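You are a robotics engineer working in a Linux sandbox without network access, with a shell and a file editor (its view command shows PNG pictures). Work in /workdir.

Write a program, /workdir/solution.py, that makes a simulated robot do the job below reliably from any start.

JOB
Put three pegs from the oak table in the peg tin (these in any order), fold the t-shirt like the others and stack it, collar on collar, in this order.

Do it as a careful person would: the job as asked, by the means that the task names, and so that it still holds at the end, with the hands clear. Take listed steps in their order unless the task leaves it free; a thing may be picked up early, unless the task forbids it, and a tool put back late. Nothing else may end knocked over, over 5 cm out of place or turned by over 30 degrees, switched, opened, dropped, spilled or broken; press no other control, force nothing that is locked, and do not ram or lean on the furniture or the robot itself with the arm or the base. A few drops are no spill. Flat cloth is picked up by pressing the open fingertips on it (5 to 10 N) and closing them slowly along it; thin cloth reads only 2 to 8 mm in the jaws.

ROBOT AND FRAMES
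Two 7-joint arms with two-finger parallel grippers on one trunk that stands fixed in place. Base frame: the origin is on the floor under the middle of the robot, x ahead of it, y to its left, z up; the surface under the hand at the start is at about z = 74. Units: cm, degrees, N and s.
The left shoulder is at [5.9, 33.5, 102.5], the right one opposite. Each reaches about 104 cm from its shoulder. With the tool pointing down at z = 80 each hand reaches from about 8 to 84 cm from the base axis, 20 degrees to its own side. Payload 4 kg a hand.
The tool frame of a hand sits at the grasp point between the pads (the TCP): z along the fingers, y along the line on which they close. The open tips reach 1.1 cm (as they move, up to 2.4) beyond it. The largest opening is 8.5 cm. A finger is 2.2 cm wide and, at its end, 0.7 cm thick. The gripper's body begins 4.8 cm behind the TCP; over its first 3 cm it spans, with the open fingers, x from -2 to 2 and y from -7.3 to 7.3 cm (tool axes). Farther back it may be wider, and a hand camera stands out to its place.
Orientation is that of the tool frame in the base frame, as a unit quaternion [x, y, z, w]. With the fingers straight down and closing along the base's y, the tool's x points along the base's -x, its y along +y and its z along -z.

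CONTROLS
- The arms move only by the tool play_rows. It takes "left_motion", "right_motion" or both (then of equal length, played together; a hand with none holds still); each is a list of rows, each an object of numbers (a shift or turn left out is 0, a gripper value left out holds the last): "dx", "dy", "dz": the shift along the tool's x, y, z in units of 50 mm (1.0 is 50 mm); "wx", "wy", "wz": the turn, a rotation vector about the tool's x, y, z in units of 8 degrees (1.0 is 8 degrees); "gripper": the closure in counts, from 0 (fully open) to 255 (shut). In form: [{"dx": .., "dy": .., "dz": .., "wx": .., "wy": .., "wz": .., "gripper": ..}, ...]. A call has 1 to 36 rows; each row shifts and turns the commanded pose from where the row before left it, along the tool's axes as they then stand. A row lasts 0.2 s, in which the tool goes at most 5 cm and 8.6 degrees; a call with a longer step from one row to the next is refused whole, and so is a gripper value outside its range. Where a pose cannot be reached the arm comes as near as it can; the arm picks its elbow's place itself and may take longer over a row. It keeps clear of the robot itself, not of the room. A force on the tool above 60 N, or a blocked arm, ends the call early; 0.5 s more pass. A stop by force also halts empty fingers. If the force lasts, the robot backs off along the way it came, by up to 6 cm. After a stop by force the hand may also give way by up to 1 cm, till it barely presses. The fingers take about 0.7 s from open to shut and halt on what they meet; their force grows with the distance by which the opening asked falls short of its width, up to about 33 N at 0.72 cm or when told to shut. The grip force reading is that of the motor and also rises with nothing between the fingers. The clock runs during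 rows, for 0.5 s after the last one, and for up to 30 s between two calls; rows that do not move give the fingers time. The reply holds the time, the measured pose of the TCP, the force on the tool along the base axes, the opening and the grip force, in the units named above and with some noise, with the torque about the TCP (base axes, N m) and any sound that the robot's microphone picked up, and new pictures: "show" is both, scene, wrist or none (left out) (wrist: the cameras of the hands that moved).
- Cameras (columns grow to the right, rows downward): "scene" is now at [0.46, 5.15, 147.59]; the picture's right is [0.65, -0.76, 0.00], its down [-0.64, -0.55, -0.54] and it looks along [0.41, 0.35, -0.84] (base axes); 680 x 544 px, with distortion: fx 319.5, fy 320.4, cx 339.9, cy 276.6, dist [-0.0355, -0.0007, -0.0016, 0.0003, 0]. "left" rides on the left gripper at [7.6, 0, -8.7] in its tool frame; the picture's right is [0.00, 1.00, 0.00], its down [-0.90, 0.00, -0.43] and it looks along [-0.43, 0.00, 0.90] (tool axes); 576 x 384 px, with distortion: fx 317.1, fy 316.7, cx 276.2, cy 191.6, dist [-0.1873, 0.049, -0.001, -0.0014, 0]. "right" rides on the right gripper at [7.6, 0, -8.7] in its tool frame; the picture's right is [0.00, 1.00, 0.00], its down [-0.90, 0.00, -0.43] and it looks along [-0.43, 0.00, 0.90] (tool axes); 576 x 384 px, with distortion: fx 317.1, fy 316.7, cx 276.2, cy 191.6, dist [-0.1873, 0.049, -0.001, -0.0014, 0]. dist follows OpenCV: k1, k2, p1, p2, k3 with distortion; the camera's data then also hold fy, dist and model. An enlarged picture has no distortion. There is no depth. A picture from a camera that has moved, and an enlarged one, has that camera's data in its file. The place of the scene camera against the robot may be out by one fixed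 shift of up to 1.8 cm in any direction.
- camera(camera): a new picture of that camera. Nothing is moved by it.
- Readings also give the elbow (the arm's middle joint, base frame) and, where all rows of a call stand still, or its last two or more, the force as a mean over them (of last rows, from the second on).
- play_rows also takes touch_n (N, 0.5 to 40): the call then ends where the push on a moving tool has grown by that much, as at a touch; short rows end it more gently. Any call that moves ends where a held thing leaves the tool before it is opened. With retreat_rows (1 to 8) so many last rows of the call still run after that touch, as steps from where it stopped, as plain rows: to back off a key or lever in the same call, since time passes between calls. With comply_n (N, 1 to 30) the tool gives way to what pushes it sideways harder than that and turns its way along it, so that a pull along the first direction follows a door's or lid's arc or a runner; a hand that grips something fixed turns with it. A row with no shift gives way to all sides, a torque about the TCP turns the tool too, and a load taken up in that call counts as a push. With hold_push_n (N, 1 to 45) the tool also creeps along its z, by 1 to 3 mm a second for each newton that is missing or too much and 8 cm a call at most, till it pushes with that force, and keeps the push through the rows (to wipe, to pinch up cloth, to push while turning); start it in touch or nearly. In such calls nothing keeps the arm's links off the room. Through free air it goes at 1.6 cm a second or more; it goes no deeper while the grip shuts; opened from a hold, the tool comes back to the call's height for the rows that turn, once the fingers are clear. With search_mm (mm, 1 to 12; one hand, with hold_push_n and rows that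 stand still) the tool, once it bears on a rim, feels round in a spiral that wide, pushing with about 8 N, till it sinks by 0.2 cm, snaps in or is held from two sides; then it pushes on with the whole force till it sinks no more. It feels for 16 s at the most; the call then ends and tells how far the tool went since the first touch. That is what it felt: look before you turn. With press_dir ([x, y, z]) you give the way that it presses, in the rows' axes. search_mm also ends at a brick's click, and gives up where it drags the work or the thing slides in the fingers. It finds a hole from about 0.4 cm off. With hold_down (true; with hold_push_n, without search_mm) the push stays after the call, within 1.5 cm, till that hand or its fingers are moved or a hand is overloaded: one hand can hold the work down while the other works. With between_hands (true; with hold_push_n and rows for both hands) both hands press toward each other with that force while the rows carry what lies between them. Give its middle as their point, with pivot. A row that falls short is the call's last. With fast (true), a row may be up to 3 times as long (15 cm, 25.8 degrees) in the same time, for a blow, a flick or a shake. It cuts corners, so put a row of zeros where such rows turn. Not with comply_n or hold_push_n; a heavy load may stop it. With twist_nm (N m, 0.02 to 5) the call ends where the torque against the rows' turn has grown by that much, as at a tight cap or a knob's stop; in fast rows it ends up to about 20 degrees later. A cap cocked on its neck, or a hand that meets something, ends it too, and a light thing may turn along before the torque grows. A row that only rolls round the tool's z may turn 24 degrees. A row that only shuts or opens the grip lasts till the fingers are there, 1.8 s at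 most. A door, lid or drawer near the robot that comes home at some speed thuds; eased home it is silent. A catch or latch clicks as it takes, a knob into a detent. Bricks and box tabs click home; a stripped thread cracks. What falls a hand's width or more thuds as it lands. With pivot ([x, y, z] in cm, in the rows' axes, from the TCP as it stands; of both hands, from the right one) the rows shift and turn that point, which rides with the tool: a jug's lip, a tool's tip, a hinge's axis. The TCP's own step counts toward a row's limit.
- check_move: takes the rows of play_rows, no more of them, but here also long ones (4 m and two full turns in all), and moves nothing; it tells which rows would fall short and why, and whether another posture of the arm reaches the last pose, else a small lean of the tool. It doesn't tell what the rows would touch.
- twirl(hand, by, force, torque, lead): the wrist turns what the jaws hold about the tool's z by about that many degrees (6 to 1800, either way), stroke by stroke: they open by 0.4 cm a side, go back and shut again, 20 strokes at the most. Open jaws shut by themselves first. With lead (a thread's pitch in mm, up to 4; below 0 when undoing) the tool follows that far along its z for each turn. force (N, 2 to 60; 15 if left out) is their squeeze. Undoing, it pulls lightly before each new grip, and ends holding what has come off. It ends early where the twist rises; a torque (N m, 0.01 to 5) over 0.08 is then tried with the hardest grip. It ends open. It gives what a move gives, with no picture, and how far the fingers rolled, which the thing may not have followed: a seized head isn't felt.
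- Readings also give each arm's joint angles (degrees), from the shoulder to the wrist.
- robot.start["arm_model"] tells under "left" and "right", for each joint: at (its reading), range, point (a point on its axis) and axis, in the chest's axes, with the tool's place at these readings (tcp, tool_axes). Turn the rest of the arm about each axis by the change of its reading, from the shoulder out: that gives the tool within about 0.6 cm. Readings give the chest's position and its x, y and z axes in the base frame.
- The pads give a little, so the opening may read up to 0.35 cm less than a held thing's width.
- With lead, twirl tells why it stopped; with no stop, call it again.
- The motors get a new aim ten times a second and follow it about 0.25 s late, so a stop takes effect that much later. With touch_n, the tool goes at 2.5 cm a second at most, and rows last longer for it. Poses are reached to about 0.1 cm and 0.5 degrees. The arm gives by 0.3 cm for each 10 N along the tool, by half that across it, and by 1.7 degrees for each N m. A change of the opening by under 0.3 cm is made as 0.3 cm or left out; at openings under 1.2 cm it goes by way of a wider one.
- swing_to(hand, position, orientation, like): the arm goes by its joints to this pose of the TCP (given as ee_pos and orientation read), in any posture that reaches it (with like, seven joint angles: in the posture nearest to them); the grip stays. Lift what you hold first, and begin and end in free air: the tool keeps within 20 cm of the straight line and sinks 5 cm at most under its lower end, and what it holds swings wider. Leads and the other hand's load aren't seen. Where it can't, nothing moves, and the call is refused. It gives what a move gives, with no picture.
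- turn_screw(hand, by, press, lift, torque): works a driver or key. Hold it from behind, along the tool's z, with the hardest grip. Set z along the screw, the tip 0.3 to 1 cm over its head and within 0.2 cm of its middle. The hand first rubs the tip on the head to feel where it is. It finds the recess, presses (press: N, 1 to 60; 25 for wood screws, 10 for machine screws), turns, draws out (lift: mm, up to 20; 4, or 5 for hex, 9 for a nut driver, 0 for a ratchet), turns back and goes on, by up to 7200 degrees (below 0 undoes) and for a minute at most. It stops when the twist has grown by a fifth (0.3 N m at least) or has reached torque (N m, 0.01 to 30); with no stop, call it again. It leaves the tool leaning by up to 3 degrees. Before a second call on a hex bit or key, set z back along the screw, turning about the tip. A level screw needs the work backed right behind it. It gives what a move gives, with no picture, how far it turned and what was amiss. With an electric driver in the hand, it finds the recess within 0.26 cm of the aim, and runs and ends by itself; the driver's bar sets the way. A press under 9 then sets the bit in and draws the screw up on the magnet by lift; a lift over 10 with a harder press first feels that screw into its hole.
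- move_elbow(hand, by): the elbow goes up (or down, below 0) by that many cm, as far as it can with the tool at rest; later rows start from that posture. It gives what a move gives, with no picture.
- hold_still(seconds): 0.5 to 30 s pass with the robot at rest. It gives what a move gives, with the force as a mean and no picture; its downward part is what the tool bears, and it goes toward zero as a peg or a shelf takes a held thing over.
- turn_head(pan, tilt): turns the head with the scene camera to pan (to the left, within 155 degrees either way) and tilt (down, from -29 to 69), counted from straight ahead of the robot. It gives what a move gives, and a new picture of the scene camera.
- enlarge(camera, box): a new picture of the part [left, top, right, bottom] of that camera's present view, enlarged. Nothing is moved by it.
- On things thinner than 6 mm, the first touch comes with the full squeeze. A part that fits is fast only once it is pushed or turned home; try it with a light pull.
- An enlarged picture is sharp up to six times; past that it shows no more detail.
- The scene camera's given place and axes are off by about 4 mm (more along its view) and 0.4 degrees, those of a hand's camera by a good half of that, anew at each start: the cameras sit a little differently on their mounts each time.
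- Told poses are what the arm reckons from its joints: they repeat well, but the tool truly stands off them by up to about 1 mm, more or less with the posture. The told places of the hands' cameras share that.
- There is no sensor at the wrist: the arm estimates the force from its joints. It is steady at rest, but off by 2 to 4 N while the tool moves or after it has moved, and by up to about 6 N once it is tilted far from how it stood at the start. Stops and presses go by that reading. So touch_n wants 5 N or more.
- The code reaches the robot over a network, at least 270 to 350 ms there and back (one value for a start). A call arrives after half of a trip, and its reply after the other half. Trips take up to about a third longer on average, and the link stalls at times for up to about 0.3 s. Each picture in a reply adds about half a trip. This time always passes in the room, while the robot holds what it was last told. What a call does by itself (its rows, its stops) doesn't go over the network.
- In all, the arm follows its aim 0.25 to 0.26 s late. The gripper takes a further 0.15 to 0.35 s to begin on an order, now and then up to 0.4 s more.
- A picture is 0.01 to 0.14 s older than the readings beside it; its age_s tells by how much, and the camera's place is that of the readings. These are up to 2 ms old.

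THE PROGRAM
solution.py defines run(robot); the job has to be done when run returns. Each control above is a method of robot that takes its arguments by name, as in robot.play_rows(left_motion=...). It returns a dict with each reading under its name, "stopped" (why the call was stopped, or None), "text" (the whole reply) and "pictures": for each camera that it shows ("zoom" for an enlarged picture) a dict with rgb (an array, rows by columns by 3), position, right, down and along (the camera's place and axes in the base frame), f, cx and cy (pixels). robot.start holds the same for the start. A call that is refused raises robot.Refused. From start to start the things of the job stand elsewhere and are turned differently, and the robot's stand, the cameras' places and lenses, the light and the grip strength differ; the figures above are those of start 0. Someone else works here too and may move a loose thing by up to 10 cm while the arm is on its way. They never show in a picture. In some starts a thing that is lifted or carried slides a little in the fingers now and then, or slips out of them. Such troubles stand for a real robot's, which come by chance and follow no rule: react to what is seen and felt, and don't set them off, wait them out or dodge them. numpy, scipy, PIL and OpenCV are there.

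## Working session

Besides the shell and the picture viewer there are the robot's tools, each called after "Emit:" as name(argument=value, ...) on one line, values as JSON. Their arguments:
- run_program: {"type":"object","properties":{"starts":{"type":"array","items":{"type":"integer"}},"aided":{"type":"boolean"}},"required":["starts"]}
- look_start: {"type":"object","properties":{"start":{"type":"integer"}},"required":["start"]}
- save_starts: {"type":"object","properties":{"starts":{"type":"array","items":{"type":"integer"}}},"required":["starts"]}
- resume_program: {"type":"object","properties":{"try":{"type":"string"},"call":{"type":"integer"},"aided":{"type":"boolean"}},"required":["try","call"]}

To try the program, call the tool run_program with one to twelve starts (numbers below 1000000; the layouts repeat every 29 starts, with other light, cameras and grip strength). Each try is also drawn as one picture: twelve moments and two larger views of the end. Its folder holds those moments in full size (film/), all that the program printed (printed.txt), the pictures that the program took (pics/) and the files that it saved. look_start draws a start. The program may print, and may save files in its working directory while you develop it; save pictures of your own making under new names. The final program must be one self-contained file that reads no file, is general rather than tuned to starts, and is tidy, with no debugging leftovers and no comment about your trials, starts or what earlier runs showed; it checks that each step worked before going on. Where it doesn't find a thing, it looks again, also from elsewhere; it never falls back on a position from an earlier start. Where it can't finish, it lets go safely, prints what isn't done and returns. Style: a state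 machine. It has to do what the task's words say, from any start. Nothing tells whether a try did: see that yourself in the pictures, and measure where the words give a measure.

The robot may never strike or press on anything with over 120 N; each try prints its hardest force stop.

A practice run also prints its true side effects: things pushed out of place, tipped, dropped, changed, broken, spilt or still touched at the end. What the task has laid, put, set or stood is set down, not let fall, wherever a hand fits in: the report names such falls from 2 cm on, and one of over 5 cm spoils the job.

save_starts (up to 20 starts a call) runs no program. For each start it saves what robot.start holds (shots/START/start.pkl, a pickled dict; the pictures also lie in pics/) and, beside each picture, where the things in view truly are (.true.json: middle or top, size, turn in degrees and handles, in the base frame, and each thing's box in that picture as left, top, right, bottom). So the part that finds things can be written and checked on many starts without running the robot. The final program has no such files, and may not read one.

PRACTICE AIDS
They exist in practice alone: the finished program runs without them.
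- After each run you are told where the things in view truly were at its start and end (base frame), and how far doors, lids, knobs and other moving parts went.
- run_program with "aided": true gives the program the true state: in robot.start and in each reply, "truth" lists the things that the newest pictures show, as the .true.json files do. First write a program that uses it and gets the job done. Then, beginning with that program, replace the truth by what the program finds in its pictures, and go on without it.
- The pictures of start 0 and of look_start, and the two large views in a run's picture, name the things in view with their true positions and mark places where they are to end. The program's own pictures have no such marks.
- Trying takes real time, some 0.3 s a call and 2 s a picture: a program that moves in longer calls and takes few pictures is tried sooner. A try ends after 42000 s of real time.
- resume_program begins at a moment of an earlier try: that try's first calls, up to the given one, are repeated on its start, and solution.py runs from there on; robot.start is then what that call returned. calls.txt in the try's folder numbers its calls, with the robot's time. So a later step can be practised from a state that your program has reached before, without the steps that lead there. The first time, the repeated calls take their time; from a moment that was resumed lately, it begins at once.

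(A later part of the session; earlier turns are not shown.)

```bash
cd /workdir && cat src/job.py
```

```text
# ---------------------------------------------------------------- the job

PINCH_OPENING, RELEASE_OPENING = 4.0, 3.0
MOST_STEPS, MOST_PINCHES = 70, 30
CONE = np.array([[0, 2], [18, 7], [36, 11], [51, 7]])


class Job(Arms):
    """A state machine: each state is a method that does one step, or checks the last, and returns the next state."""

    def __init__(self, robot):
        super().__init__(robot)
        self.head = self.scene = self.table = self.tin = self.pile = None
        self.correction = np.zeros(3)
        self.pegs_in, self.peg_searches, self.not_pegs = 0, 0, []
        self.holding, self.last_lay = (), None
        self.pinches = self.pairs = self.hem_lays = 0
        self.stacked = False

    def run(self):
        state = self.survey
        for _ in range(MOST_STEPS):
            if state is None or self.pinches >= MOST_PINCHES and state != self.check_stack:
                break
            try:
                state = state()
            except Trouble as trouble:
                print(f"{state.__name__}: {trouble}")
                state = self.recover(state)
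        if self.pegs_in < 3:
            print(f"Not done: only {self.pegs_in} of the three pegs are in the tin.")
        if not self.stacked:
            print("Not done: the t-shirt is not folded neatly on the pile.")

    # ---- looking

    def zoom(self, points, margin):
        pixels = View(self.head, self.correction).pixels(points)
        size = self.head["rgb"].shape[1::-1]
        box = np.clip([pixels.min(axis=0) - margin, pixels.max(axis=0) + margin], 0, size)
        return View(self.call("enlarge", camera="scene", box=box.round().astype(int).ravel().tolist())["pictures"]["zoom"], self.correction)

    def turn_head(self, place):
        tilt = np.degrees(np.arctan2(73, length(place) - 10))
        self.head = self.call("turn_head", pan=float(bearing(place)), tilt=float(tilt))["pictures"]["scene"]

    def look(self):
        """Take the hands out of the way and see how everything lies now."""
        self.park()
        self.scene = Scene(self.zoom(above(rectangle(self.table, 0.0, TABLE_SIZE), 0), 12), self.table)
        self.tin = self.scene.tin() or self.tin
        self.pile = self.scene.pile(self.pile) or self.pile
        if self.tin is None or self.pile is None:
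            raise Trouble("the tin or the pile is not in sight")

    def room(self):
        """How far each place is from the table's edge, the pile and the tin."""
        things = filled(rectangle(*self.pile, PILE_SIZE + 2)) | filled(rectangle(*self.tin, TIN_SIZE))
        return np.minimum(depth(self.scene.top) + 1, -depth(things) - 1)

    def shirt(self, height):
        self.look()
        loose = pieces(self.scene.white & (depth(self.scene.covered(self.pile, PILE_SIZE + 2, PILE_HEIGHT)) < -1), 100)
        if not loose:
            raise Trouble("the shirt is not in sight")
        return Shirt(self.scene, loose[0], height)

    def survey(self):
        """Find the table, and turn the head to it."""
        for hand in HANDS:
            self.reset(hand)
        for pan in (0.0, 25.0, -25.0):
            self.turn_head(60 * heading(pan))
            self.turn_head(find_table(View(self.head)))
            self.table = find_table(View(self.head))
            scene = Scene(View(self.head), self.table)
            if scene.tin() and scene.pile():
                break
        self.look()
        return self.calibrate

    def calibrate(self):
        """Find where the head's camera truly is from where it sees the fingertips."""
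        eye, room = self.scene.view.position, depth(self.scene.bare())
        goals = {}
        for hand in HANDS:
            places = PLAN[::8, ::8][room[::8, ::8] > 6.5]
            tips = eye + (above(places, 0) - eye) * (1 - 15 / (eye[2] - TABLE))
            ways = bearing(places) - 80 * SIDE[hand]
            costs = effort(hand, tips, aim(ways, 30), ways) + length(places - self.table - [0, 30 * SIDE[hand]]) / 20
            best = np.argmin(costs + sum(over(length(tips - goal.tip), 35, 22) for goal in goals.values()))
            goals[hand] = Posture(tips[best], aim(ways[best], 30), ways[best])
        self.move(self.arcs(goals, 0.0) + [goals], 1.5)
        rays = [fingertip_ray(self.zoom(self.tip(hand)[None], 56), self.tip(hand), self.axes(hand)) for hand in HANDS]
        sideways = np.concatenate([np.eye(3) - np.outer(ray, ray) for ray in rays] + [0.05 * np.eye(3)])
        misses = np.concatenate([sideways[3 * index:][:3] @ (self.tip(hand) - eye) for index, hand in enumerate(HANDS)] + [np.zeros(3)])
        shift = np.linalg.lstsq(sideways, misses, rcond=None)[0]
        if length(shift) > 4 or length(sideways @ shift - misses) > 0.6:
            raise Trouble("the fingertips were not seen where they could be")
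        self.correction = self.correction + shift
        self.table = find_table(View(self.head, self.correction))
        return self.move_peg

    # ---- pegs

    def visible_pegs(self):
        found = find_pegs(self.scene.view, self.scene.bare(), 0.11)
        return [peg for peg in found if sum(length(peg.centre - place) < 3 for place in self.not_pegs) < 2]

    def slot(self):
        return Place(self.tin.centre + (-1.7, 1.7, 0)[self.pegs_in] * heading(self.tin.angle + 90), self.tin.angle)

    def peg_goal(self, peg):
        """The tin or, where no one hand reaches both, a place on the way at which the other hand takes the peg over."""
        if carry_cost(peg_carries(peg, self.slot(), 28)) < OUT_OF_REACH:
            return self.slot(), True
        places = PLAN[::20, ::20][depth(self.scene.bare())[::20, ::20] > 7]
        index, angles = grid(np.arange(len(places)), np.arange(0.0, 180, 30))
        stops = Place(places[index], angles)
        best = np.argmin(carry_cost(peg_carries(peg, stops, 50)) + carry_cost(peg_carries(stops, self.slot(), 28)))
        return Place(stops.centre[best], angles[best]), False

    def wrist_view(self, hand):
        return View(self.call("camera", camera=hand)["pictures"][hand])

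    def move_peg(self):
        self.look()
        pegs = self.visible_pegs()
        if self.pegs_in == 3 or not pegs and self.peg_searches >= 2:
            return self.unfold
        if not pegs:
            return self.search_pegs
        goal, home = self.peg_goal(pegs[0])
        hand, pick, put = best_carry(peg_carries(pegs[0], goal, 28 if home else 50))
        self.move(self.arcs({hand: pick._replace(tip=pick.tip + 15 * UP)}, 5.0), 1.5)
        near = find_pegs(self.wrist_view(hand), self.scene.bare() & (length(PLAN - pegs[0].centre) < 12), 0.18)
        near = [peg for peg in near if length(peg.centre - pegs[0].centre) < 3]
        if not near:
            self.not_pegs.append(pegs[0].centre)
            raise Trouble("the hand's camera shows no peg there")
        _, pick, put = best_carry({hand: peg_carries(near[0], goal, 28 if home else 50)[hand]})
        self.take_peg(hand, pick)
        self.carry_peg(hand, pick, put)
        if home:
            tin = Scene(self.wrist_view(hand), self.table).tin()
            if tin is None or length(tin.centre - self.tin.centre) > 1.5:
                self.look()
                _, _, put = best_carry({hand: peg_carries(near[0], self.slot(), 28)[hand]})
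                self.carry_peg(hand, self.posture(hand), put)
        self.put_peg(hand, put)
        self.pegs_in += home
        return self.move_peg

    def take_peg(self, hand, pick):
        down = pick._replace(tip=pick.tip + 1.1 * length(pick.pointing[:2]) * UP)
        self.move([{hand: down._replace(tip=down.tip + rise * UP)} for rise in (7, 2.5)])
        if self.move([{hand: down}], 0.2, touch_n=12) and self.tip(hand)[2] > down.tip[2] + 0.6:
            raise Trouble("a finger came down on something")
        self.grip([hand], 0)
        if not 0.7 < self.opening(hand) < 2.3:
            raise Trouble("the jaws missed the peg")

    def carry_peg(self, hand, start, put):
        way = np.linspace(start.tip[:2], put.tip[:2], 30)
        clear = 16 if sample(depth(self.scene.white), way).max() > -6 else 10
        self.move([{hand: hold_posture(hand, above(start.tip, clear), start.yaw)}])
        self.move(self.arcs({hand: put._replace(tip=above(put.tip, clear))}) + [{hand: put._replace(tip=above(put.tip, 9))}])

    def put_peg(self, hand, put):
        self.move([{hand: put._replace(tip=above(put.tip, 6))}])
        self.move([{hand: put._replace(tip=above(put.tip, -0.2))}], 0.15, touch_n=7)
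        if self.opening(hand) < 0.7 or self.tip(hand)[2] > TABLE + 3.6:
            raise Trouble("the peg did not come down in its place")
        self.grip([hand], 2.6)
        self.move([{hand: put._replace(tip=above(put.tip, 8))}])

    def search_pegs(self):
        """Look over the table with the hands' cameras, which see what the heap and the pile hide from the head."""
        self.peg_searches += 1
        return self.move_peg

    # ---- cloth

    def pinch(self, grip, thickness):
        """Press the open fingertips on the cloth and close them along it."""
        self.pinches += 1

        def raised(height):
            return {hand: p._replace(tip=p.tip + p.pointing * (height + 1.1 * length(p.pointing[:2])) / p.pointing[2])
                    for hand, p in grip.postures.items()}

        self.move(self.arcs({hand: p._replace(tip=p.tip + 15 * UP) for hand, p in grip.postures.items()}, PINCH_OPENING), 1.5)
        self.move([raised(6), raised(thickness)])
        closing = [{"gripper": closure(opening), "dx": way * 0.002} for opening, way in ((PINCH_OPENING / 2, 1), (0, -1), (0, 1), (0, -1))]
        self.call("play_rows", hold_push_n=7, **{hand + "_motion": [{}] * 3 + closing for hand in grip.postures})
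        if min(map(self.opening, grip.postures)) < 0.08:
            self.let_go(tuple(grip.postures))
            raise Trouble("a pinch came up empty")
        self.holding = tuple(grip.postures)

    def let_go(self, hands, stations=()):
        """Follow the stations, open the fingers at the last and back them out."""
        last = stations[-1] if stations else {hand: self.posture(hand) for hand in hands}
        out = [{hand: p._replace(tip=p.tip - back * p.pointing + rise * UP, opening=RELEASE_OPENING) for hand, p in last.items()}
               for back, rise in ((0, 0.1), (0, 0.2), (0, 0.3), (0, 0.4), (3.5, 0.4), (4, 4.5))]
        self.move([*stations, *out])
        self.holding = ()

    def lay(self, plan, taut=None):
        """Take the pinched cloth along a planned way. At its top the hands part, till the cloth is taut or `taut` long."""
        grip, stops = plan.grip, plan.stops
        if taut:
            self.move([station(grip._replace(span=grip.span - 1), *stop) for stop in stops[:3]], 1.5)
            felt = self.move([station(grip._replace(span=taut), *stops[2])], 0.3, touch_n=5)
            grip, stops = grip._replace(span=length(self.tip("left") - self.tip("right")) - 1.5 * felt), stops[3:]
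        stations = [station(grip, *stop) for stop in stops[:-2]] + [station(grip, *stop, trailing(plan.back)) for stop in stops[-2:]]
        for hand, posture in stations[-1].items():
            lowest = abs(tool_axes(posture).as_matrix()[2, :2]) @ [1.1, RELEASE_OPENING / 2 + 0.7]
            stations[-1][hand] = posture._replace(tip=posture.tip + max(lowest - 0.6, 0) * UP)
        self.let_go(self.holding, stations)
        self.last_lay = plan._replace(grip=grip)

    def unfold(self):
        """Choose the next move toward a shirt that lies flat with its front up."""
        shirt = self.shirt(0.4)
        if self.pegs_in < 3 and self.visible_pegs():
            return self.move_peg
        hem, room, last = shirt.hem(), self.room(), self.last_lay
        self.last_lay = None
        if hem is not None:
            collar = shirt.collar(hem) if shirt.face_up() else None
            plan = collar and self.plan_first_side(shirt, hem, collar, room)
            if plan and (self.hem_lays or plan.cost < 5):
                self.pinch(plan.grip, 1.2)
                self.lay(plan._replace(grip=plan.grip._replace(span=plan.grip.span + 1)))
                return self.fold_second_side
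            if self.hem_lays < 3 and self.lay_by_hem(shirt, hem, room):
                return self.unfold
        self.hem_lays = 0
        if last is None or self.pairs >= 4 or not self.lay_by_pair(shirt, last, room):
            self.lay_by_end(shirt, room)
        return self.unfold

    def plan_cone(self, options, room):
        if not options:
            raise Trouble("the shirt is out of reach")
        return min((spread(grip, room, CONE, (1, -1), after_heap) for grip in options), key=lambda plan: plan.cost)

    def lay_by_end(self, shirt, room):
        """Hang the shirt from one end: what hangs lowest is then a corner."""
        end = shirt.peak()
        plan = self.plan_cone(grips(shirt.inside(end, 1.4), shirt.centre, 60, [(hand,) for hand in HANDS]), room)
        self.pinch(plan.grip, 1.6)
        self.lay(plan)
        self.pairs = 0

    def lay_by_pair(self, shirt, last, room):
        """Hang the shirt between an end that was held and the corner that hung lowest. Tells whether it could."""
        middle, angle, _ = last.stops[-1]
        if last.grip.span:
            toward = heading(angle) * (1 if self.pairs == 1 else -1)
            held, lowest = shirt.extreme(toward - 0.6 * heading(last.back)), shirt.extreme(heading(last.back))
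        else:
            held = shirt.extreme(-heading(last.back))
            lowest = shirt.ring[length(shirt.ring - held).argmax()]
        options = grips(shirt.inside(held, 1.4), shirt.inside(lowest, 1.4), 45) if length(held - lowest) > 24 else []
        if not options:
            return False
        footprint = np.array([[0, 27], [14, 24], [28, 20], [38, 15 if self.pairs else 10]])
        ahead = after_corners if self.pairs else after_pair
        plan = min((spread(grip._replace(span=grip.span + 4), room, footprint, (1, -1), ahead) for grip in options), key=lambda p: p.cost)
        self.pinch(plan.grip, 1.8)
        self.lay(plan._replace(grip=plan.grip._replace(span=plan.grip.span - 5)), min(plan.grip.span + 12, 60))
        self.pairs += 1
        return True

    def lay_by_hem(self, shirt, hem, room):
        """Hang the shirt by the hem's corners and lay it out front up. Tells whether it could."""
        first, second = (shirt.inside(corner, 1.3) for corner in placed(both_sides([[0, hem.half_width]]), hem.middle, hem.angle))
        footprint = np.array([[0, 17], [14, 17], [28, 18], [37, 22], [43, 15], [47, 5]])
        sides = (-1,) if shirt.face_up() else (1,)
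        plans = [spread(grip, room, footprint, sides, partial(after_hem, self.pile)) for grip in grips(first, second, 30)]
        if not plans:
            return False
        plan = min(plans, key=lambda plan: plan.cost)
        self.pinch(plan.grip, 1.2)
        self.lay(plan, max(plan.grip.span, 2 * HALF_WIDTH - 2.4))
        self.hem_lays += 1
        return True

    def plan_side(self, shirt, shoulder, hem, room, height, least_draw, ahead):
        """Plans for tucking under all that lies beyond the line from a shoulder to the hem."""
        along = unit(shoulder - hem)
        hem, shoulder = shirt.crossing((shoulder + hem) / 2, along) + np.outer([1.4, -1.5], along)
        inward = bearing(along) + 90 * np.sign(dot(across(along), self.core - hem))
        return [tuck(grip, room, inward, height, least_draw, partial(ahead, self.pile)) for grip in grips(shoulder, hem, 18)]

    def plan_first_side(self, shirt, hem, collar, room):
        plans, self.core = [], (hem.middle + collar.centre) / 2
        for way in (1, -1):
            shoulder = collar.centre - 5 * heading(collar.angle) + way * (FOLD_WIDTH / 2 - FOLD_TAPER) * heading(collar.angle + 90)
            plans += self.plan_side(shirt, shoulder, hem.middle + way * FOLD_WIDTH / 2 * heading(hem.angle + 90), room, 18, 2, after_first_side)
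        return min(plans, key=lambda plan: plan.cost, default=None)

    def folded_edges(self, shirt):
        """Where the cloth's two long edges lie, station by station from the hem to the shoulder."""
        middle, angle, _ = self.last_lay.stops[-1]
        line = placed(np.linspace([-18, 0], [17, 0], 15), middle + 9 * heading(self.last_lay.back), angle)
        if sample(shirt.field, line).min() < 1:
            raise Trouble("the shirt does not lie where it was laid")
        return np.array([shirt.crossing(point, heading(self.last_lay.back)) for point in line]).transpose(1, 0, 2)

    def fold_second_side(self):
        shirt = self.shirt(1.0)
        folded, other = self.folded_edges(shirt)
        hem, shoulder, crooked = straight(folded)
        width = np.median(length(other - folded)[:6])
        if crooked > 2.5 or abs(width - FOLD_WIDTH / 2 - HALF_WIDTH) > 3.5:
            raise Trouble(f"the first side fold is {crooked:.1f} cm out of line and leaves {width:.1f} cm")
        inward, self.core = heading(self.last_lay.back), (hem + shoulder) / 2
        plans = self.plan_side(shirt, shoulder + (FOLD_WIDTH - 0.4 - FOLD_TAPER) * inward, hem + (FOLD_WIDTH - 0.4) * inward,
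                               self.room(), 16, 0.5, after_second_side)
        if not plans:
            raise Trouble("the second side is out of reach")
        plan = min(plans, key=lambda plan: plan.cost)
        self.pinch(plan.grip, 1.2)
        self.lay(plan._replace(grip=plan.grip._replace(span=plan.grip.span + 1)))
        return self.fold_onto_pile

    def fold_onto_pile(self):
        shirt = self.shirt(1.2)
        edges = self.folded_edges(shirt)
        hem, shoulder, crooked = straight(edges.mean(axis=0))
        widths, along = length(edges[0] - edges[1]), unit(shoulder - hem)
        if crooked > 2 or abs(np.median(widths) - FOLD_WIDTH) > 3 or widths.max() > FOLD_WIDTH + 5:
            raise Trouble(f"the strip is {widths.min():.1f} to {widths.max():.1f} cm wide")
        grip = stack_grip(hem + (dot(shirt.extreme(along) - hem, along) - FOLD_LENGTH) * along, bearing(along), self.pile)
        if total(grip.postures) > OUT_OF_REACH:
            raise Trouble("the strip is out of reach")
        plan = stack(grip, self.pile)
        self.pinch(grip, 1.8)
        self.lay(plan._replace(grip=grip._replace(span=grip.span + 0.5)))
        return self.check_stack

    def check_stack(self):
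        self.park()
        self.stacked = True

    def recover(self, state):
        """Put down what the hands still hold, and choose the state to go on from."""
        holding = [hand for hand in self.holding if self.opening(hand) > 0.08]
        if holding and self.tip(holding[0])[2] > TABLE + 8:
            hand = holding[0]
            self.let_go([other for other in HANDS if other != hand])
            now = self.posture(hand)
            self.holding = (hand,)
            self.lay(self.plan_cone([Grip({hand: now}, now.tip[:2], now.yaw, 0.0)], self.room()))
            self.pairs = 0
            return self.unfold
        if self.holding:
            self.let_go(self.holding)
        return self.unfold if state in (self.fold_second_side, self.fold_onto_pile) else state


def run(robot):
    Job(robot).run()
```

```bash
cd /workdir && cat dev/fake.py
```

```text
"""Offline stand-in for the robot, with the cloth model."""
import sys,os,pickle,json,glob,numpy as np,cv2
sys.path.insert(0,'/workdir/dev')
from scipy.spatial.transform import Rotation as Rot
import cloth as CL
from lay import things
HANDS=('left','right')
def rotv(v): return cv2.Rodrigues(np.asarray(v,float))[0]
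def logm(R): return cv2.Rodrigues(R)[0].ravel()
class Kin:
    def __init__(s,m):
        P=np.array(m['point']+[m['tcp']],float)+[0,0,102.48];A=np.array(m['axis'],float);A/=np.linalg.norm(A,axis=1)[:,None];T=np.array(m['tool_axes']).T
        for j in range(7):
            R=rotv(A[j]*np.radians(-m['at'][j]));P[j+1:]=(P[j+1:]-P[j])@R.T+P[j];A[j+1:]=A[j+1:]@R.T;T=R@T
        s.P,s.A,s.T=P,A,Rot.from_matrix(T).as_matrix();s.lim=np.array(m['range'],float);s.q=np.array(m['at'],float);s.upd()
    def fk(s,q):
        P=s.P.copy();A=s.A.copy();T=s.T
        for j in range(7):
            R=rotv(A[j]*np.radians(q[j]));P[j+1:]=(P[j+1:]-P[j])@R.T+P[j];A[j+1:]=A[j+1:]@R.T;T=R@T
        return P,A,T
    def upd(s): s.pts,_,s.R=s.fk(s.q);s.p=s.pts[7]
    def ik(s,p,R,q):
        for it in range(40):
            P,A,T=s.fk(q);e=np.r_[p-P[7],30*logm(R@T.T)]
            if np.linalg.norm(e)<.02: break
            J=np.vstack([np.cross(A,P[7]-P[:7]).T,30*A.T]);w=np.ones(7)
            for k in range(2):
                dq=np.degrees(w*(J.T@np.linalg.solve((J*w)@J.T+.5*np.eye(6),e)));bad=(q+dq>s.lim[:,1]-2)|(q+dq<s.lim[:,0]+2)
                if not bad.any(): break
                w[bad]=.001
            q=np.clip(q+dq*min(1,15/(np.abs(dq).max()+1e-9)),s.lim[:,0]+2,s.lim[:,1]-2)
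        return q,np.linalg.norm(e)
    def balls(s,w):
        P=s.pts;L=[]
        for a,b,r in((P[1],P[3],5),(P[3],P[5],4.6),(P[5],s.p-s.R[:,2]*10,4.5)): L+=[(*(a+(b-a)*t),r) for t in np.linspace(0,1,9)]
        for y in(-1,1): L+=[(*(s.p+s.R@[0,y*(w*.33+2.6),-4]),2),(*(s.p+s.R@[0,y*(w*.5+.5),0]),1.1),(*(s.p+s.R@[0,y*2,-8]),3)]
        return np.array(L+[(*(s.p+s.R@[7.6,0,-10.5]),2.8)])
TABLES={0:(21,77),1:(28,31),2:(22,28),3:(29,73),4:(27,57),5:(21,77),6:(33,68),7:(21.5,50),8:(32,51),9:(22,37),10:(31,70),11:(31,51),12:(23,46),13:(21,51.5),14:(21.5,46.5),15:(26,51),16:(23.5,48),17:(26.5,51),18:(23,59),19:(21.5,48),20:(22.5,53),21:(21.5,48),22:(34,57),23:(36,72),24:(22.5,46.5),25:(22,43),26:(21,77),27:(26,60),28:(33,62)}
HIDDEN={10:dict(pile=((73,-14),-95)),18:dict(tin=((74.8,41.7),35)),23:dict(pile=((68,-14),-93),tin=((52.5,17),100)),27:dict(pile=((66,-17),-68),tin=((41,-11),110))}
def ext(w): return np.interp(w,[0,4.5,6.5,8.5],[2.4,2.2,1.8,1.1])
def make_ball(c,rs):
    idx=np.where(np.linalg.norm(c.uv-[rs.uniform(-10,10),rs.uniform(-38,-22)],axis=1)<1.6)[0];c.X[:,2]=.1+c.par['th']*(1-c.side)/2;c.X[:,0]*=-1
    for d,T in(((0,0,46),1.6),((0,0,0),.8),((rs.randn(),rs.randn(),-34),1.6)):
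        for i in range(int(T/.05)): c.step(.05,idx,c.X[idx,:3]+np.array(d)/int(T/.05))
    for i in range(24): c.step(.05)
class Fake:
    class Refused(Exception): pass
    def __init__(s,start,seed=0,state=None,**par):
        s.rs=rs=np.random.RandomState(start*1000+seed);L=start%29;s.base=pickle.load(open(f'/workdir/shots/{L}/start.pkl','rb'))
        cwd=os.getcwd();os.chdir('/workdir');T=things(L);os.chdir(cwd);g=lambda n:[t for t in T if t['name']==n];hid=HIDDEN.get(L,{})
        s.arm={h:Kin(s.base['arm_model'][h]) for h in HANDS};s.w={h:8.5 for h in HANDS};s.aim=dict(s.w);s.held={h:None for h in HANDS};s.peg={h:None for h in HANDS};s.F={h:np.zeros(3) for h in HANDS}
        s.pile=hid.get('pile') or (g('folded white t-shirt')[0]['centre'][:2],g('folded white t-shirt')[0]['yaw'])
        s.tin=hid.get('tin') or (g('peg tin')[0]['centre'][:2],g('peg tin')[0]['yaw'])
        s.pegs=[dict(p=np.array(t['centre'],float),R=rotv([0,0,np.radians(t['yaw'])])) for t in g('peg')]
        x,y=TABLES[L];s.table=(x,x+72,y-100,y);s.head=list(s.base['head pan, tilt'])
        s.c=c=CL.Cloth(**par);sh=g('white t-shirt')[0]
        if state is None:
            B=np.load('/workdir/dev/balls.npy');c.X[:]=B[(start+seed*7)%len(B)];m=c.X[:,:2].mean(0);d=c.X[c.keys[3],:2]-m;e=np.array(sh['own_corners'][3][:2])-sh['centre'][:2];a=np.arctan2(e[1],e[0])-np.arctan2(d[1],d[0])
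            c.X[:,:2]=(c.X[:,:2]-m)@rotv([0,0,a])[:2,:2].T+sh['centre'][:2]
        else: state(s)
        c.V[:]=0;c.O[:]=c.X;s.setboxes();s.t=0;s.active=0;s.awake=0;s.notes=[];s.film=[];s.sm={h:(s.arm[h].p.copy(),s.arm[h].R.copy()) for h in HANDS};s.lastfilm=-9;s.cam=None;s.calls=0
        s.start=dict(s.base);s.start.update(s.reply())
    def setboxes(s):
        t=s.table;s.boxes=[(((t[0]+t[1])/2,(t[2]+t[3])/2,-1.5),(36,50,1.5),0),((*s.pile[0],2.05),(10.75,12.2,2.05),np.radians(s.pile[1])),((*s.tin[0],2.25),(7.5,5,2.25),np.radians(s.tin[1])),((-10,0,-1.5),(22,50,1.5),0)]
        s.c.boxes(s.boxes)
    def note(s,x):
        if not s.notes or s.notes[-1][1][:14]!=x[:14]: s.notes.append((round(s.t,1),x))
    def X(s): return s.c.X[:,:3]+[0,0,74]
    def truth(s):
        X=s.X();r=lambda a:np.round(a,1).astype(float).round(1).tolist()
        return [dict(name='white t-shirt',centre=r(X.mean(0)),own_corners=r(X[s.c.keys[:4]]),neck=r(X[s.c.keys[4]]),lies_open=0,top_z=r(X[:,2].max())),dict(name='dolly tin',top=[*s.tin[0],74.4],yaw=s.tin[1]),dict(name='peg tin',centre=[*s.tin[0],76.2],yaw=s.tin[1]),
          dict(name='folded white t-shirt',centre=[*s.pile[0],77.1],yaw=s.pile[1])]+[dict(name='peg',centre=r(p['p']),yaw=float(np.degrees(np.arctan2(p['R'][1,0],p['R'][0,0])))) for p in s.pegs]
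    def reply(s,stopped=None,text='',cams=()):
        r=dict(stopped=stopped,text=text,t=round(s.t,1),truth=s.truth(),pictures={k:s.picture(k) for k in cams});r['head pan, tilt']=list(s.head);s.calls+=1
        for h,a in s.arm.items():
            o=s.w[h]
            r.update({h+'_ee_pos':a.p.round(2).tolist(),h+'_orientation':Rot.from_matrix(a.R).as_quat().round(3).tolist(),h+'_contact_force':(s.F[h]+s.rs.randn(3)*.7).round(1).tolist(),h+'_opening':round(o,2),h+'_joint angles':a.q.round(1).tolist(),h+'_elbow':a.pts[3].tolist()})
        return r
    def picture(s,k,box=None): return s.cam.shoot(s,k,box) if s.cam else {}
    def floor(s,p):
        z=-1e3
        for j,(c,sz,a) in enumerate(s.boxes[:3]):
            l=(p[:2]-c[:2])@rotv([0,0,a])[:2,:2]
            if (np.abs(l)<sz[:2]).all(): z=max(z,74.4 if j==2 and (np.abs(l)<np.array(sz[:2])-.3).all() else 74+c[2]+sz[2])
        return z
    def contact(s,h):
        """Depth of the deepest fingertip corner under what bears it."""
        a=s.arm[h];w=s.w[h];pen=-9
        if a.p[2]>84: return pen
        for y in(-1,1):
            for x in(-.8,.8):
                for o in(0.,.7):
                    p=a.p+a.R@[x,y*(w/2+o),ext(w)];z=s.floor(p)
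                    if s.held[h] is None and x>0 and o==0: lay=min(.9,.06*(np.linalg.norm(s.c.X[:,:2]-p[:2],axis=1)<1.4).sum())
                    elif s.held[h] is not None: lay=.1
                    elif x<0 and o==0: lay=0
                    pen=max(pen,z+lay-p[2])
        if s.peg[h] is not None:
            q=s.peg[h][0]
            for e in(-4.8,4.8): p=q['p']+q['R'][:,0]*e;pen=max(pen,s.floor(p)+.8-p[2])
        return pen
    def fingers(s,h,dt):
        a=s.arm[h];c=s.c;w0=s.w[h];aim=s.aim[h];tip=a.p+a.R[:,2]*ext(w0)
        if aim<w0-.01:
            if s.peg[h] is None and s.held[h] is None and aim<1.5:
                for q in s.pegs:
                    l=(q['p']-a.p)@a.R
                    if abs(l[0])<4.5 and abs(l[1])<w0/2 and -1<l[2]<2.4 and abs(q['R'][:,0]@a.R[:,1])<.5:
                        l[1]=0;x=a.R.T@q['R'][:,0];x[1]=0;x/=np.linalg.norm(x);s.peg[h]=(q,l,np.column_stack([x,[0,1,0],np.cross(x,[0,1,0])]))
            if s.held[h] is None and s.peg[h] is None and w0>2:
                l=(s.X()-tip)@a.R;near=(np.abs(l[:,1])<w0/2+.1)&(np.abs(l[:,0])<1.3)&(l[:,2]>-3.5)&(l[:,2]<(1.6 if s.contact(h)>-.3 else .2))
                if near.sum()>=1 and (np.abs(l[near,1]).max()>w0/2-1.6):
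                    i=np.where(near)[0];l0=l[i];l1=l0.copy();l1[:,1]*=.12;l1[:,2]=np.minimum(l0[:,2],0)*.5-.25-np.maximum(w0/2-np.abs(l0[:,1])-.3,0)*.9
                    s.held[h]=dict(i=i,l0=l0,l1=l1,w0=w0,min=min(.9,.15+.03*len(i)));s.awake=1.2
            lo=1.6 if s.peg[h] is not None else s.held[h]['min'] if s.held[h] else 0
            s.w[h]=max(aim,lo,w0-12*dt)
        elif aim>w0+.01:
            s.w[h]=min(aim,w0+12*dt)
            if s.held[h] and s.w[h]>1.3: s.held[h]=None
            if s.peg[h] is not None and s.w[h]>1.8:
                q=s.peg[h][0];z=s.floor(q['p'])+.8
                if q['p'][2]-z>1.5: s.note(f'peg fell {q["p"][2]-z:.1f}')
                q['p'][2]=z;q['R']=rotv([0,0,np.arctan2(q['R'][1,0],q['R'][0,0])]);s.peg[h]=None
        if s.peg[h] is not None: q,l,R=s.peg[h];q['p']=a.p+a.R@l;q['R']=a.R@R
    def tick(s,dt):
        for _ in range(max(1,round(dt/.05))):
            s.t+=.05;idx=[];to=[]
            for h,a in s.arm.items():
                s.fingers(h,.05);p,R=s.sm[h];p=p+(a.p-p)*.33;R=R@rotv(logm(R.T@a.R)*.33);s.sm[h]=(p,R);H=s.held[h]
                if H:
                    f=np.clip((H['w0']-s.w[h])/(H['w0']-H['min']),0,1);idx.append(H['i']);to.append(p+(H['l0']+(H['l1']-H['l0'])*f+[0,0,ext(s.w[h])])@R.T-[0,0,74]);s.awake=1.2
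            if s.awake>0:
                s.awake-=.05;s.active+=.05
                s.c.step(.05,*((np.concatenate(idx),np.vstack(to)) if idx else ()))
                if s.awake<=0: s.c.V[:]=0
                if s.c.hit[2]>200: s.note('cloth on tin')
                s.c.hit[:]=0
                if s.active-s.lastfilm>=s.filmdt or s.awake<=0: s.lastfilm=s.active;s.snap()
    filmdt=1e9
    def snap(s):
        im=CL.view(s.c,org=(55,(s.table[2]+s.table[3])/2,0),sc=2.6,W=220,H=280);yc=(s.table[2]+s.table[3])/2
        px=lambda p:(int(110+(p[0]-55)*2.6),int(140-(p[1]-yc)*2.6))
        for c,sz,a in s.boxes[:3]: cv2.polylines(im,[np.array([px(c[:2]+rotv([0,0,a])[:2,:2]@(np.array(k)*sz[:2])) for k in((1,1),(1,-1),(-1,-1),(-1,1))])],True,(0,0,0))
        for k,i in enumerate(s.c.keys): cv2.putText(im,'1234n'[k],px(s.c.X[i]),0,.4,(0,0,255),1)
        for h,a in s.arm.items(): cv2.circle(im,px(a.p),3,(0,200,0),-1)
        im=np.ascontiguousarray(np.rot90(im));cv2.putText(im,f'{s.t:.0f}',(2,12),0,.4,(0,255,255));s.film.append(im)
    def forces(s):
        for h in HANDS: s.F[h]=np.array([0,0,max(0,s.contact(h))*33.])
        if all(s.held.values()):
            i,j=[s.held[h]['i'] for h in HANDS];c=s.c;over=np.linalg.norm(c.X[i,None,:3]-c.X[j,:3],axis=2)-np.linalg.norm(c.uv[i,None]-c.uv[j],axis=2)
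            f=max(0,over.max()+.5)*2.5;u=s.arm['right'].p-s.arm['left'].p;u/=np.linalg.norm(u);s.F['left']+=u*f;s.F['right']-=u*f
            if f>14: s.note(f'overstretch {f:.0f}')
    def clash(s):
        A,B=[s.arm[h].balls(s.w[h]) for h in HANDS];gap=(np.linalg.norm(A[:,None,:3]-B[:,:3],axis=2)-A[:,3:]-B[:,3]).min()
        for b in np.vstack([A[18:],B[18:]]):
            if b[2]<86 and b[3]>1.5:
                for j,(c,sz,a) in enumerate(s.boxes[:3]):
                    l=np.abs((b[:3]-c-[0,0,74])@rotv([0,0,a]))-sz
                    if np.linalg.norm(np.maximum(l,0))<b[3]: s.note(f'body hits box{j}')
        return gap
    def play_rows(s,left_motion=None,right_motion=None,show=None,touch_n=None,fast=False,hold_push_n=None,press_dir=None):
        M={h:m for h,m in zip(HANDS,(left_motion,right_motion)) if m};n=len(next(iter(M.values())));k=3 if fast else 1
        if n>36 or any(len(m)!=n for m in M.values()): raise s.Refused('rows')
        D={h:np.array([[r.get(x,0) for x in('dx','dy','dz','wx','wy','wz')] for r in m])*[5,5,5,8,8,8] for h,m in M.items()}
        for d in D.values():
            if np.linalg.norm(d[:,:3],axis=1).max()>5*k or np.linalg.norm(d[:,3:],axis=1).max()>8.6*k: raise s.Refused(f'step too long {np.linalg.norm(d[:,:3],axis=1).max()} {np.linalg.norm(d[:,3:],axis=1).max()}')
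        s.tick(.2);cmd={h:(s.arm[h].p.copy(),s.arm[h].R.copy()) for h in M};s.forces();F0={h:s.F[h].copy() for h in M};stop=None;text=''
        for i in range(n):
            m=2 if not touch_n else max(2,int(np.ceil(max(np.linalg.norm(d[i,:3]) for d in D.values())/.25)))
            for h in M:
                if 'gripper' in M[h][i]:
                    if not 0<=M[h][i]['gripper']<=255: raise s.Refused('gripper')
                    s.aim[h]=8.5*(1-M[h][i]['gripper']/255)
            if all(not d[i].any() for d in D.values()) and any('gripper' in M[h][i] for h in M): m=7
            for j in range(1,m+1):
                for h in M:
                    p,R=cmd[h];a=s.arm[h]
                    if hold_push_n: p[2]-=np.clip((hold_push_n/33-s.contact(h))*.6,-.16,.16)
                    a.q,e=a.ik(p+R@D[h][i,:3]*j/m,R@rotv(np.radians(D[h][i,3:])*j/m),a.q);a.upd()
                    if e>.5: text=f'{h} hand out of reach row {i} q={a.q.round()} p={a.p.round()}'
                if s.clash()<1: text='hand out of reach: would meet the other arm'
                s.tick(.1);s.forces()
                if touch_n and any(np.linalg.norm(s.F[h]-F0[h])>touch_n for h in M): stop='touch'
                if any(np.linalg.norm(s.F[h])>60 for h in M): stop='force';s.note('FORCE STOP')
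                if stop: break
            if text: s.note(text)
            if stop or text: break
            cmd={h:(p+R@D[h][i,:3],R@rotv(np.radians(D[h][i,3:]))) for h,(p,R) in cmd.items()}
        s.tick(.8);s.forces()
        return s.reply(stop,text,{'both':['scene',*M],'scene':['scene'],'wrist':list(M)}.get(show,()))
    def swing_to(s,hand,position,orientation,like=None):
        a=s.arm[hand];q,e=a.ik(np.array(position),Rot.from_quat(orientation).as_matrix(),np.array(like,float))
        if e>.3: raise s.Refused('swing')
        a.q=q;a.upd();s.sm[hand]=(a.p.copy(),a.R.copy());s.tick(1.5);s.t+=6;return s.reply()
    def turn_head(s,pan,tilt): s.head=[pan,tilt];s.tick(1.5);return s.reply(cams=['scene'])
    def hold_still(s,seconds): s.tick(seconds+.4);return s.reply()
    def camera(s,camera): s.tick(.5);return s.reply(cams=[camera])
    def enlarge(s,camera,box): s.tick(.5);r=s.reply();r['pictures']={'zoom':s.picture(camera,box)};return r
def sheet(ims,cols):
    ims=list(ims)+[ims[0]*0]*(-len(ims)%cols);return np.vstack([np.hstack(ims[i:i+cols]) for i in range(0,len(ims),cols)])
```

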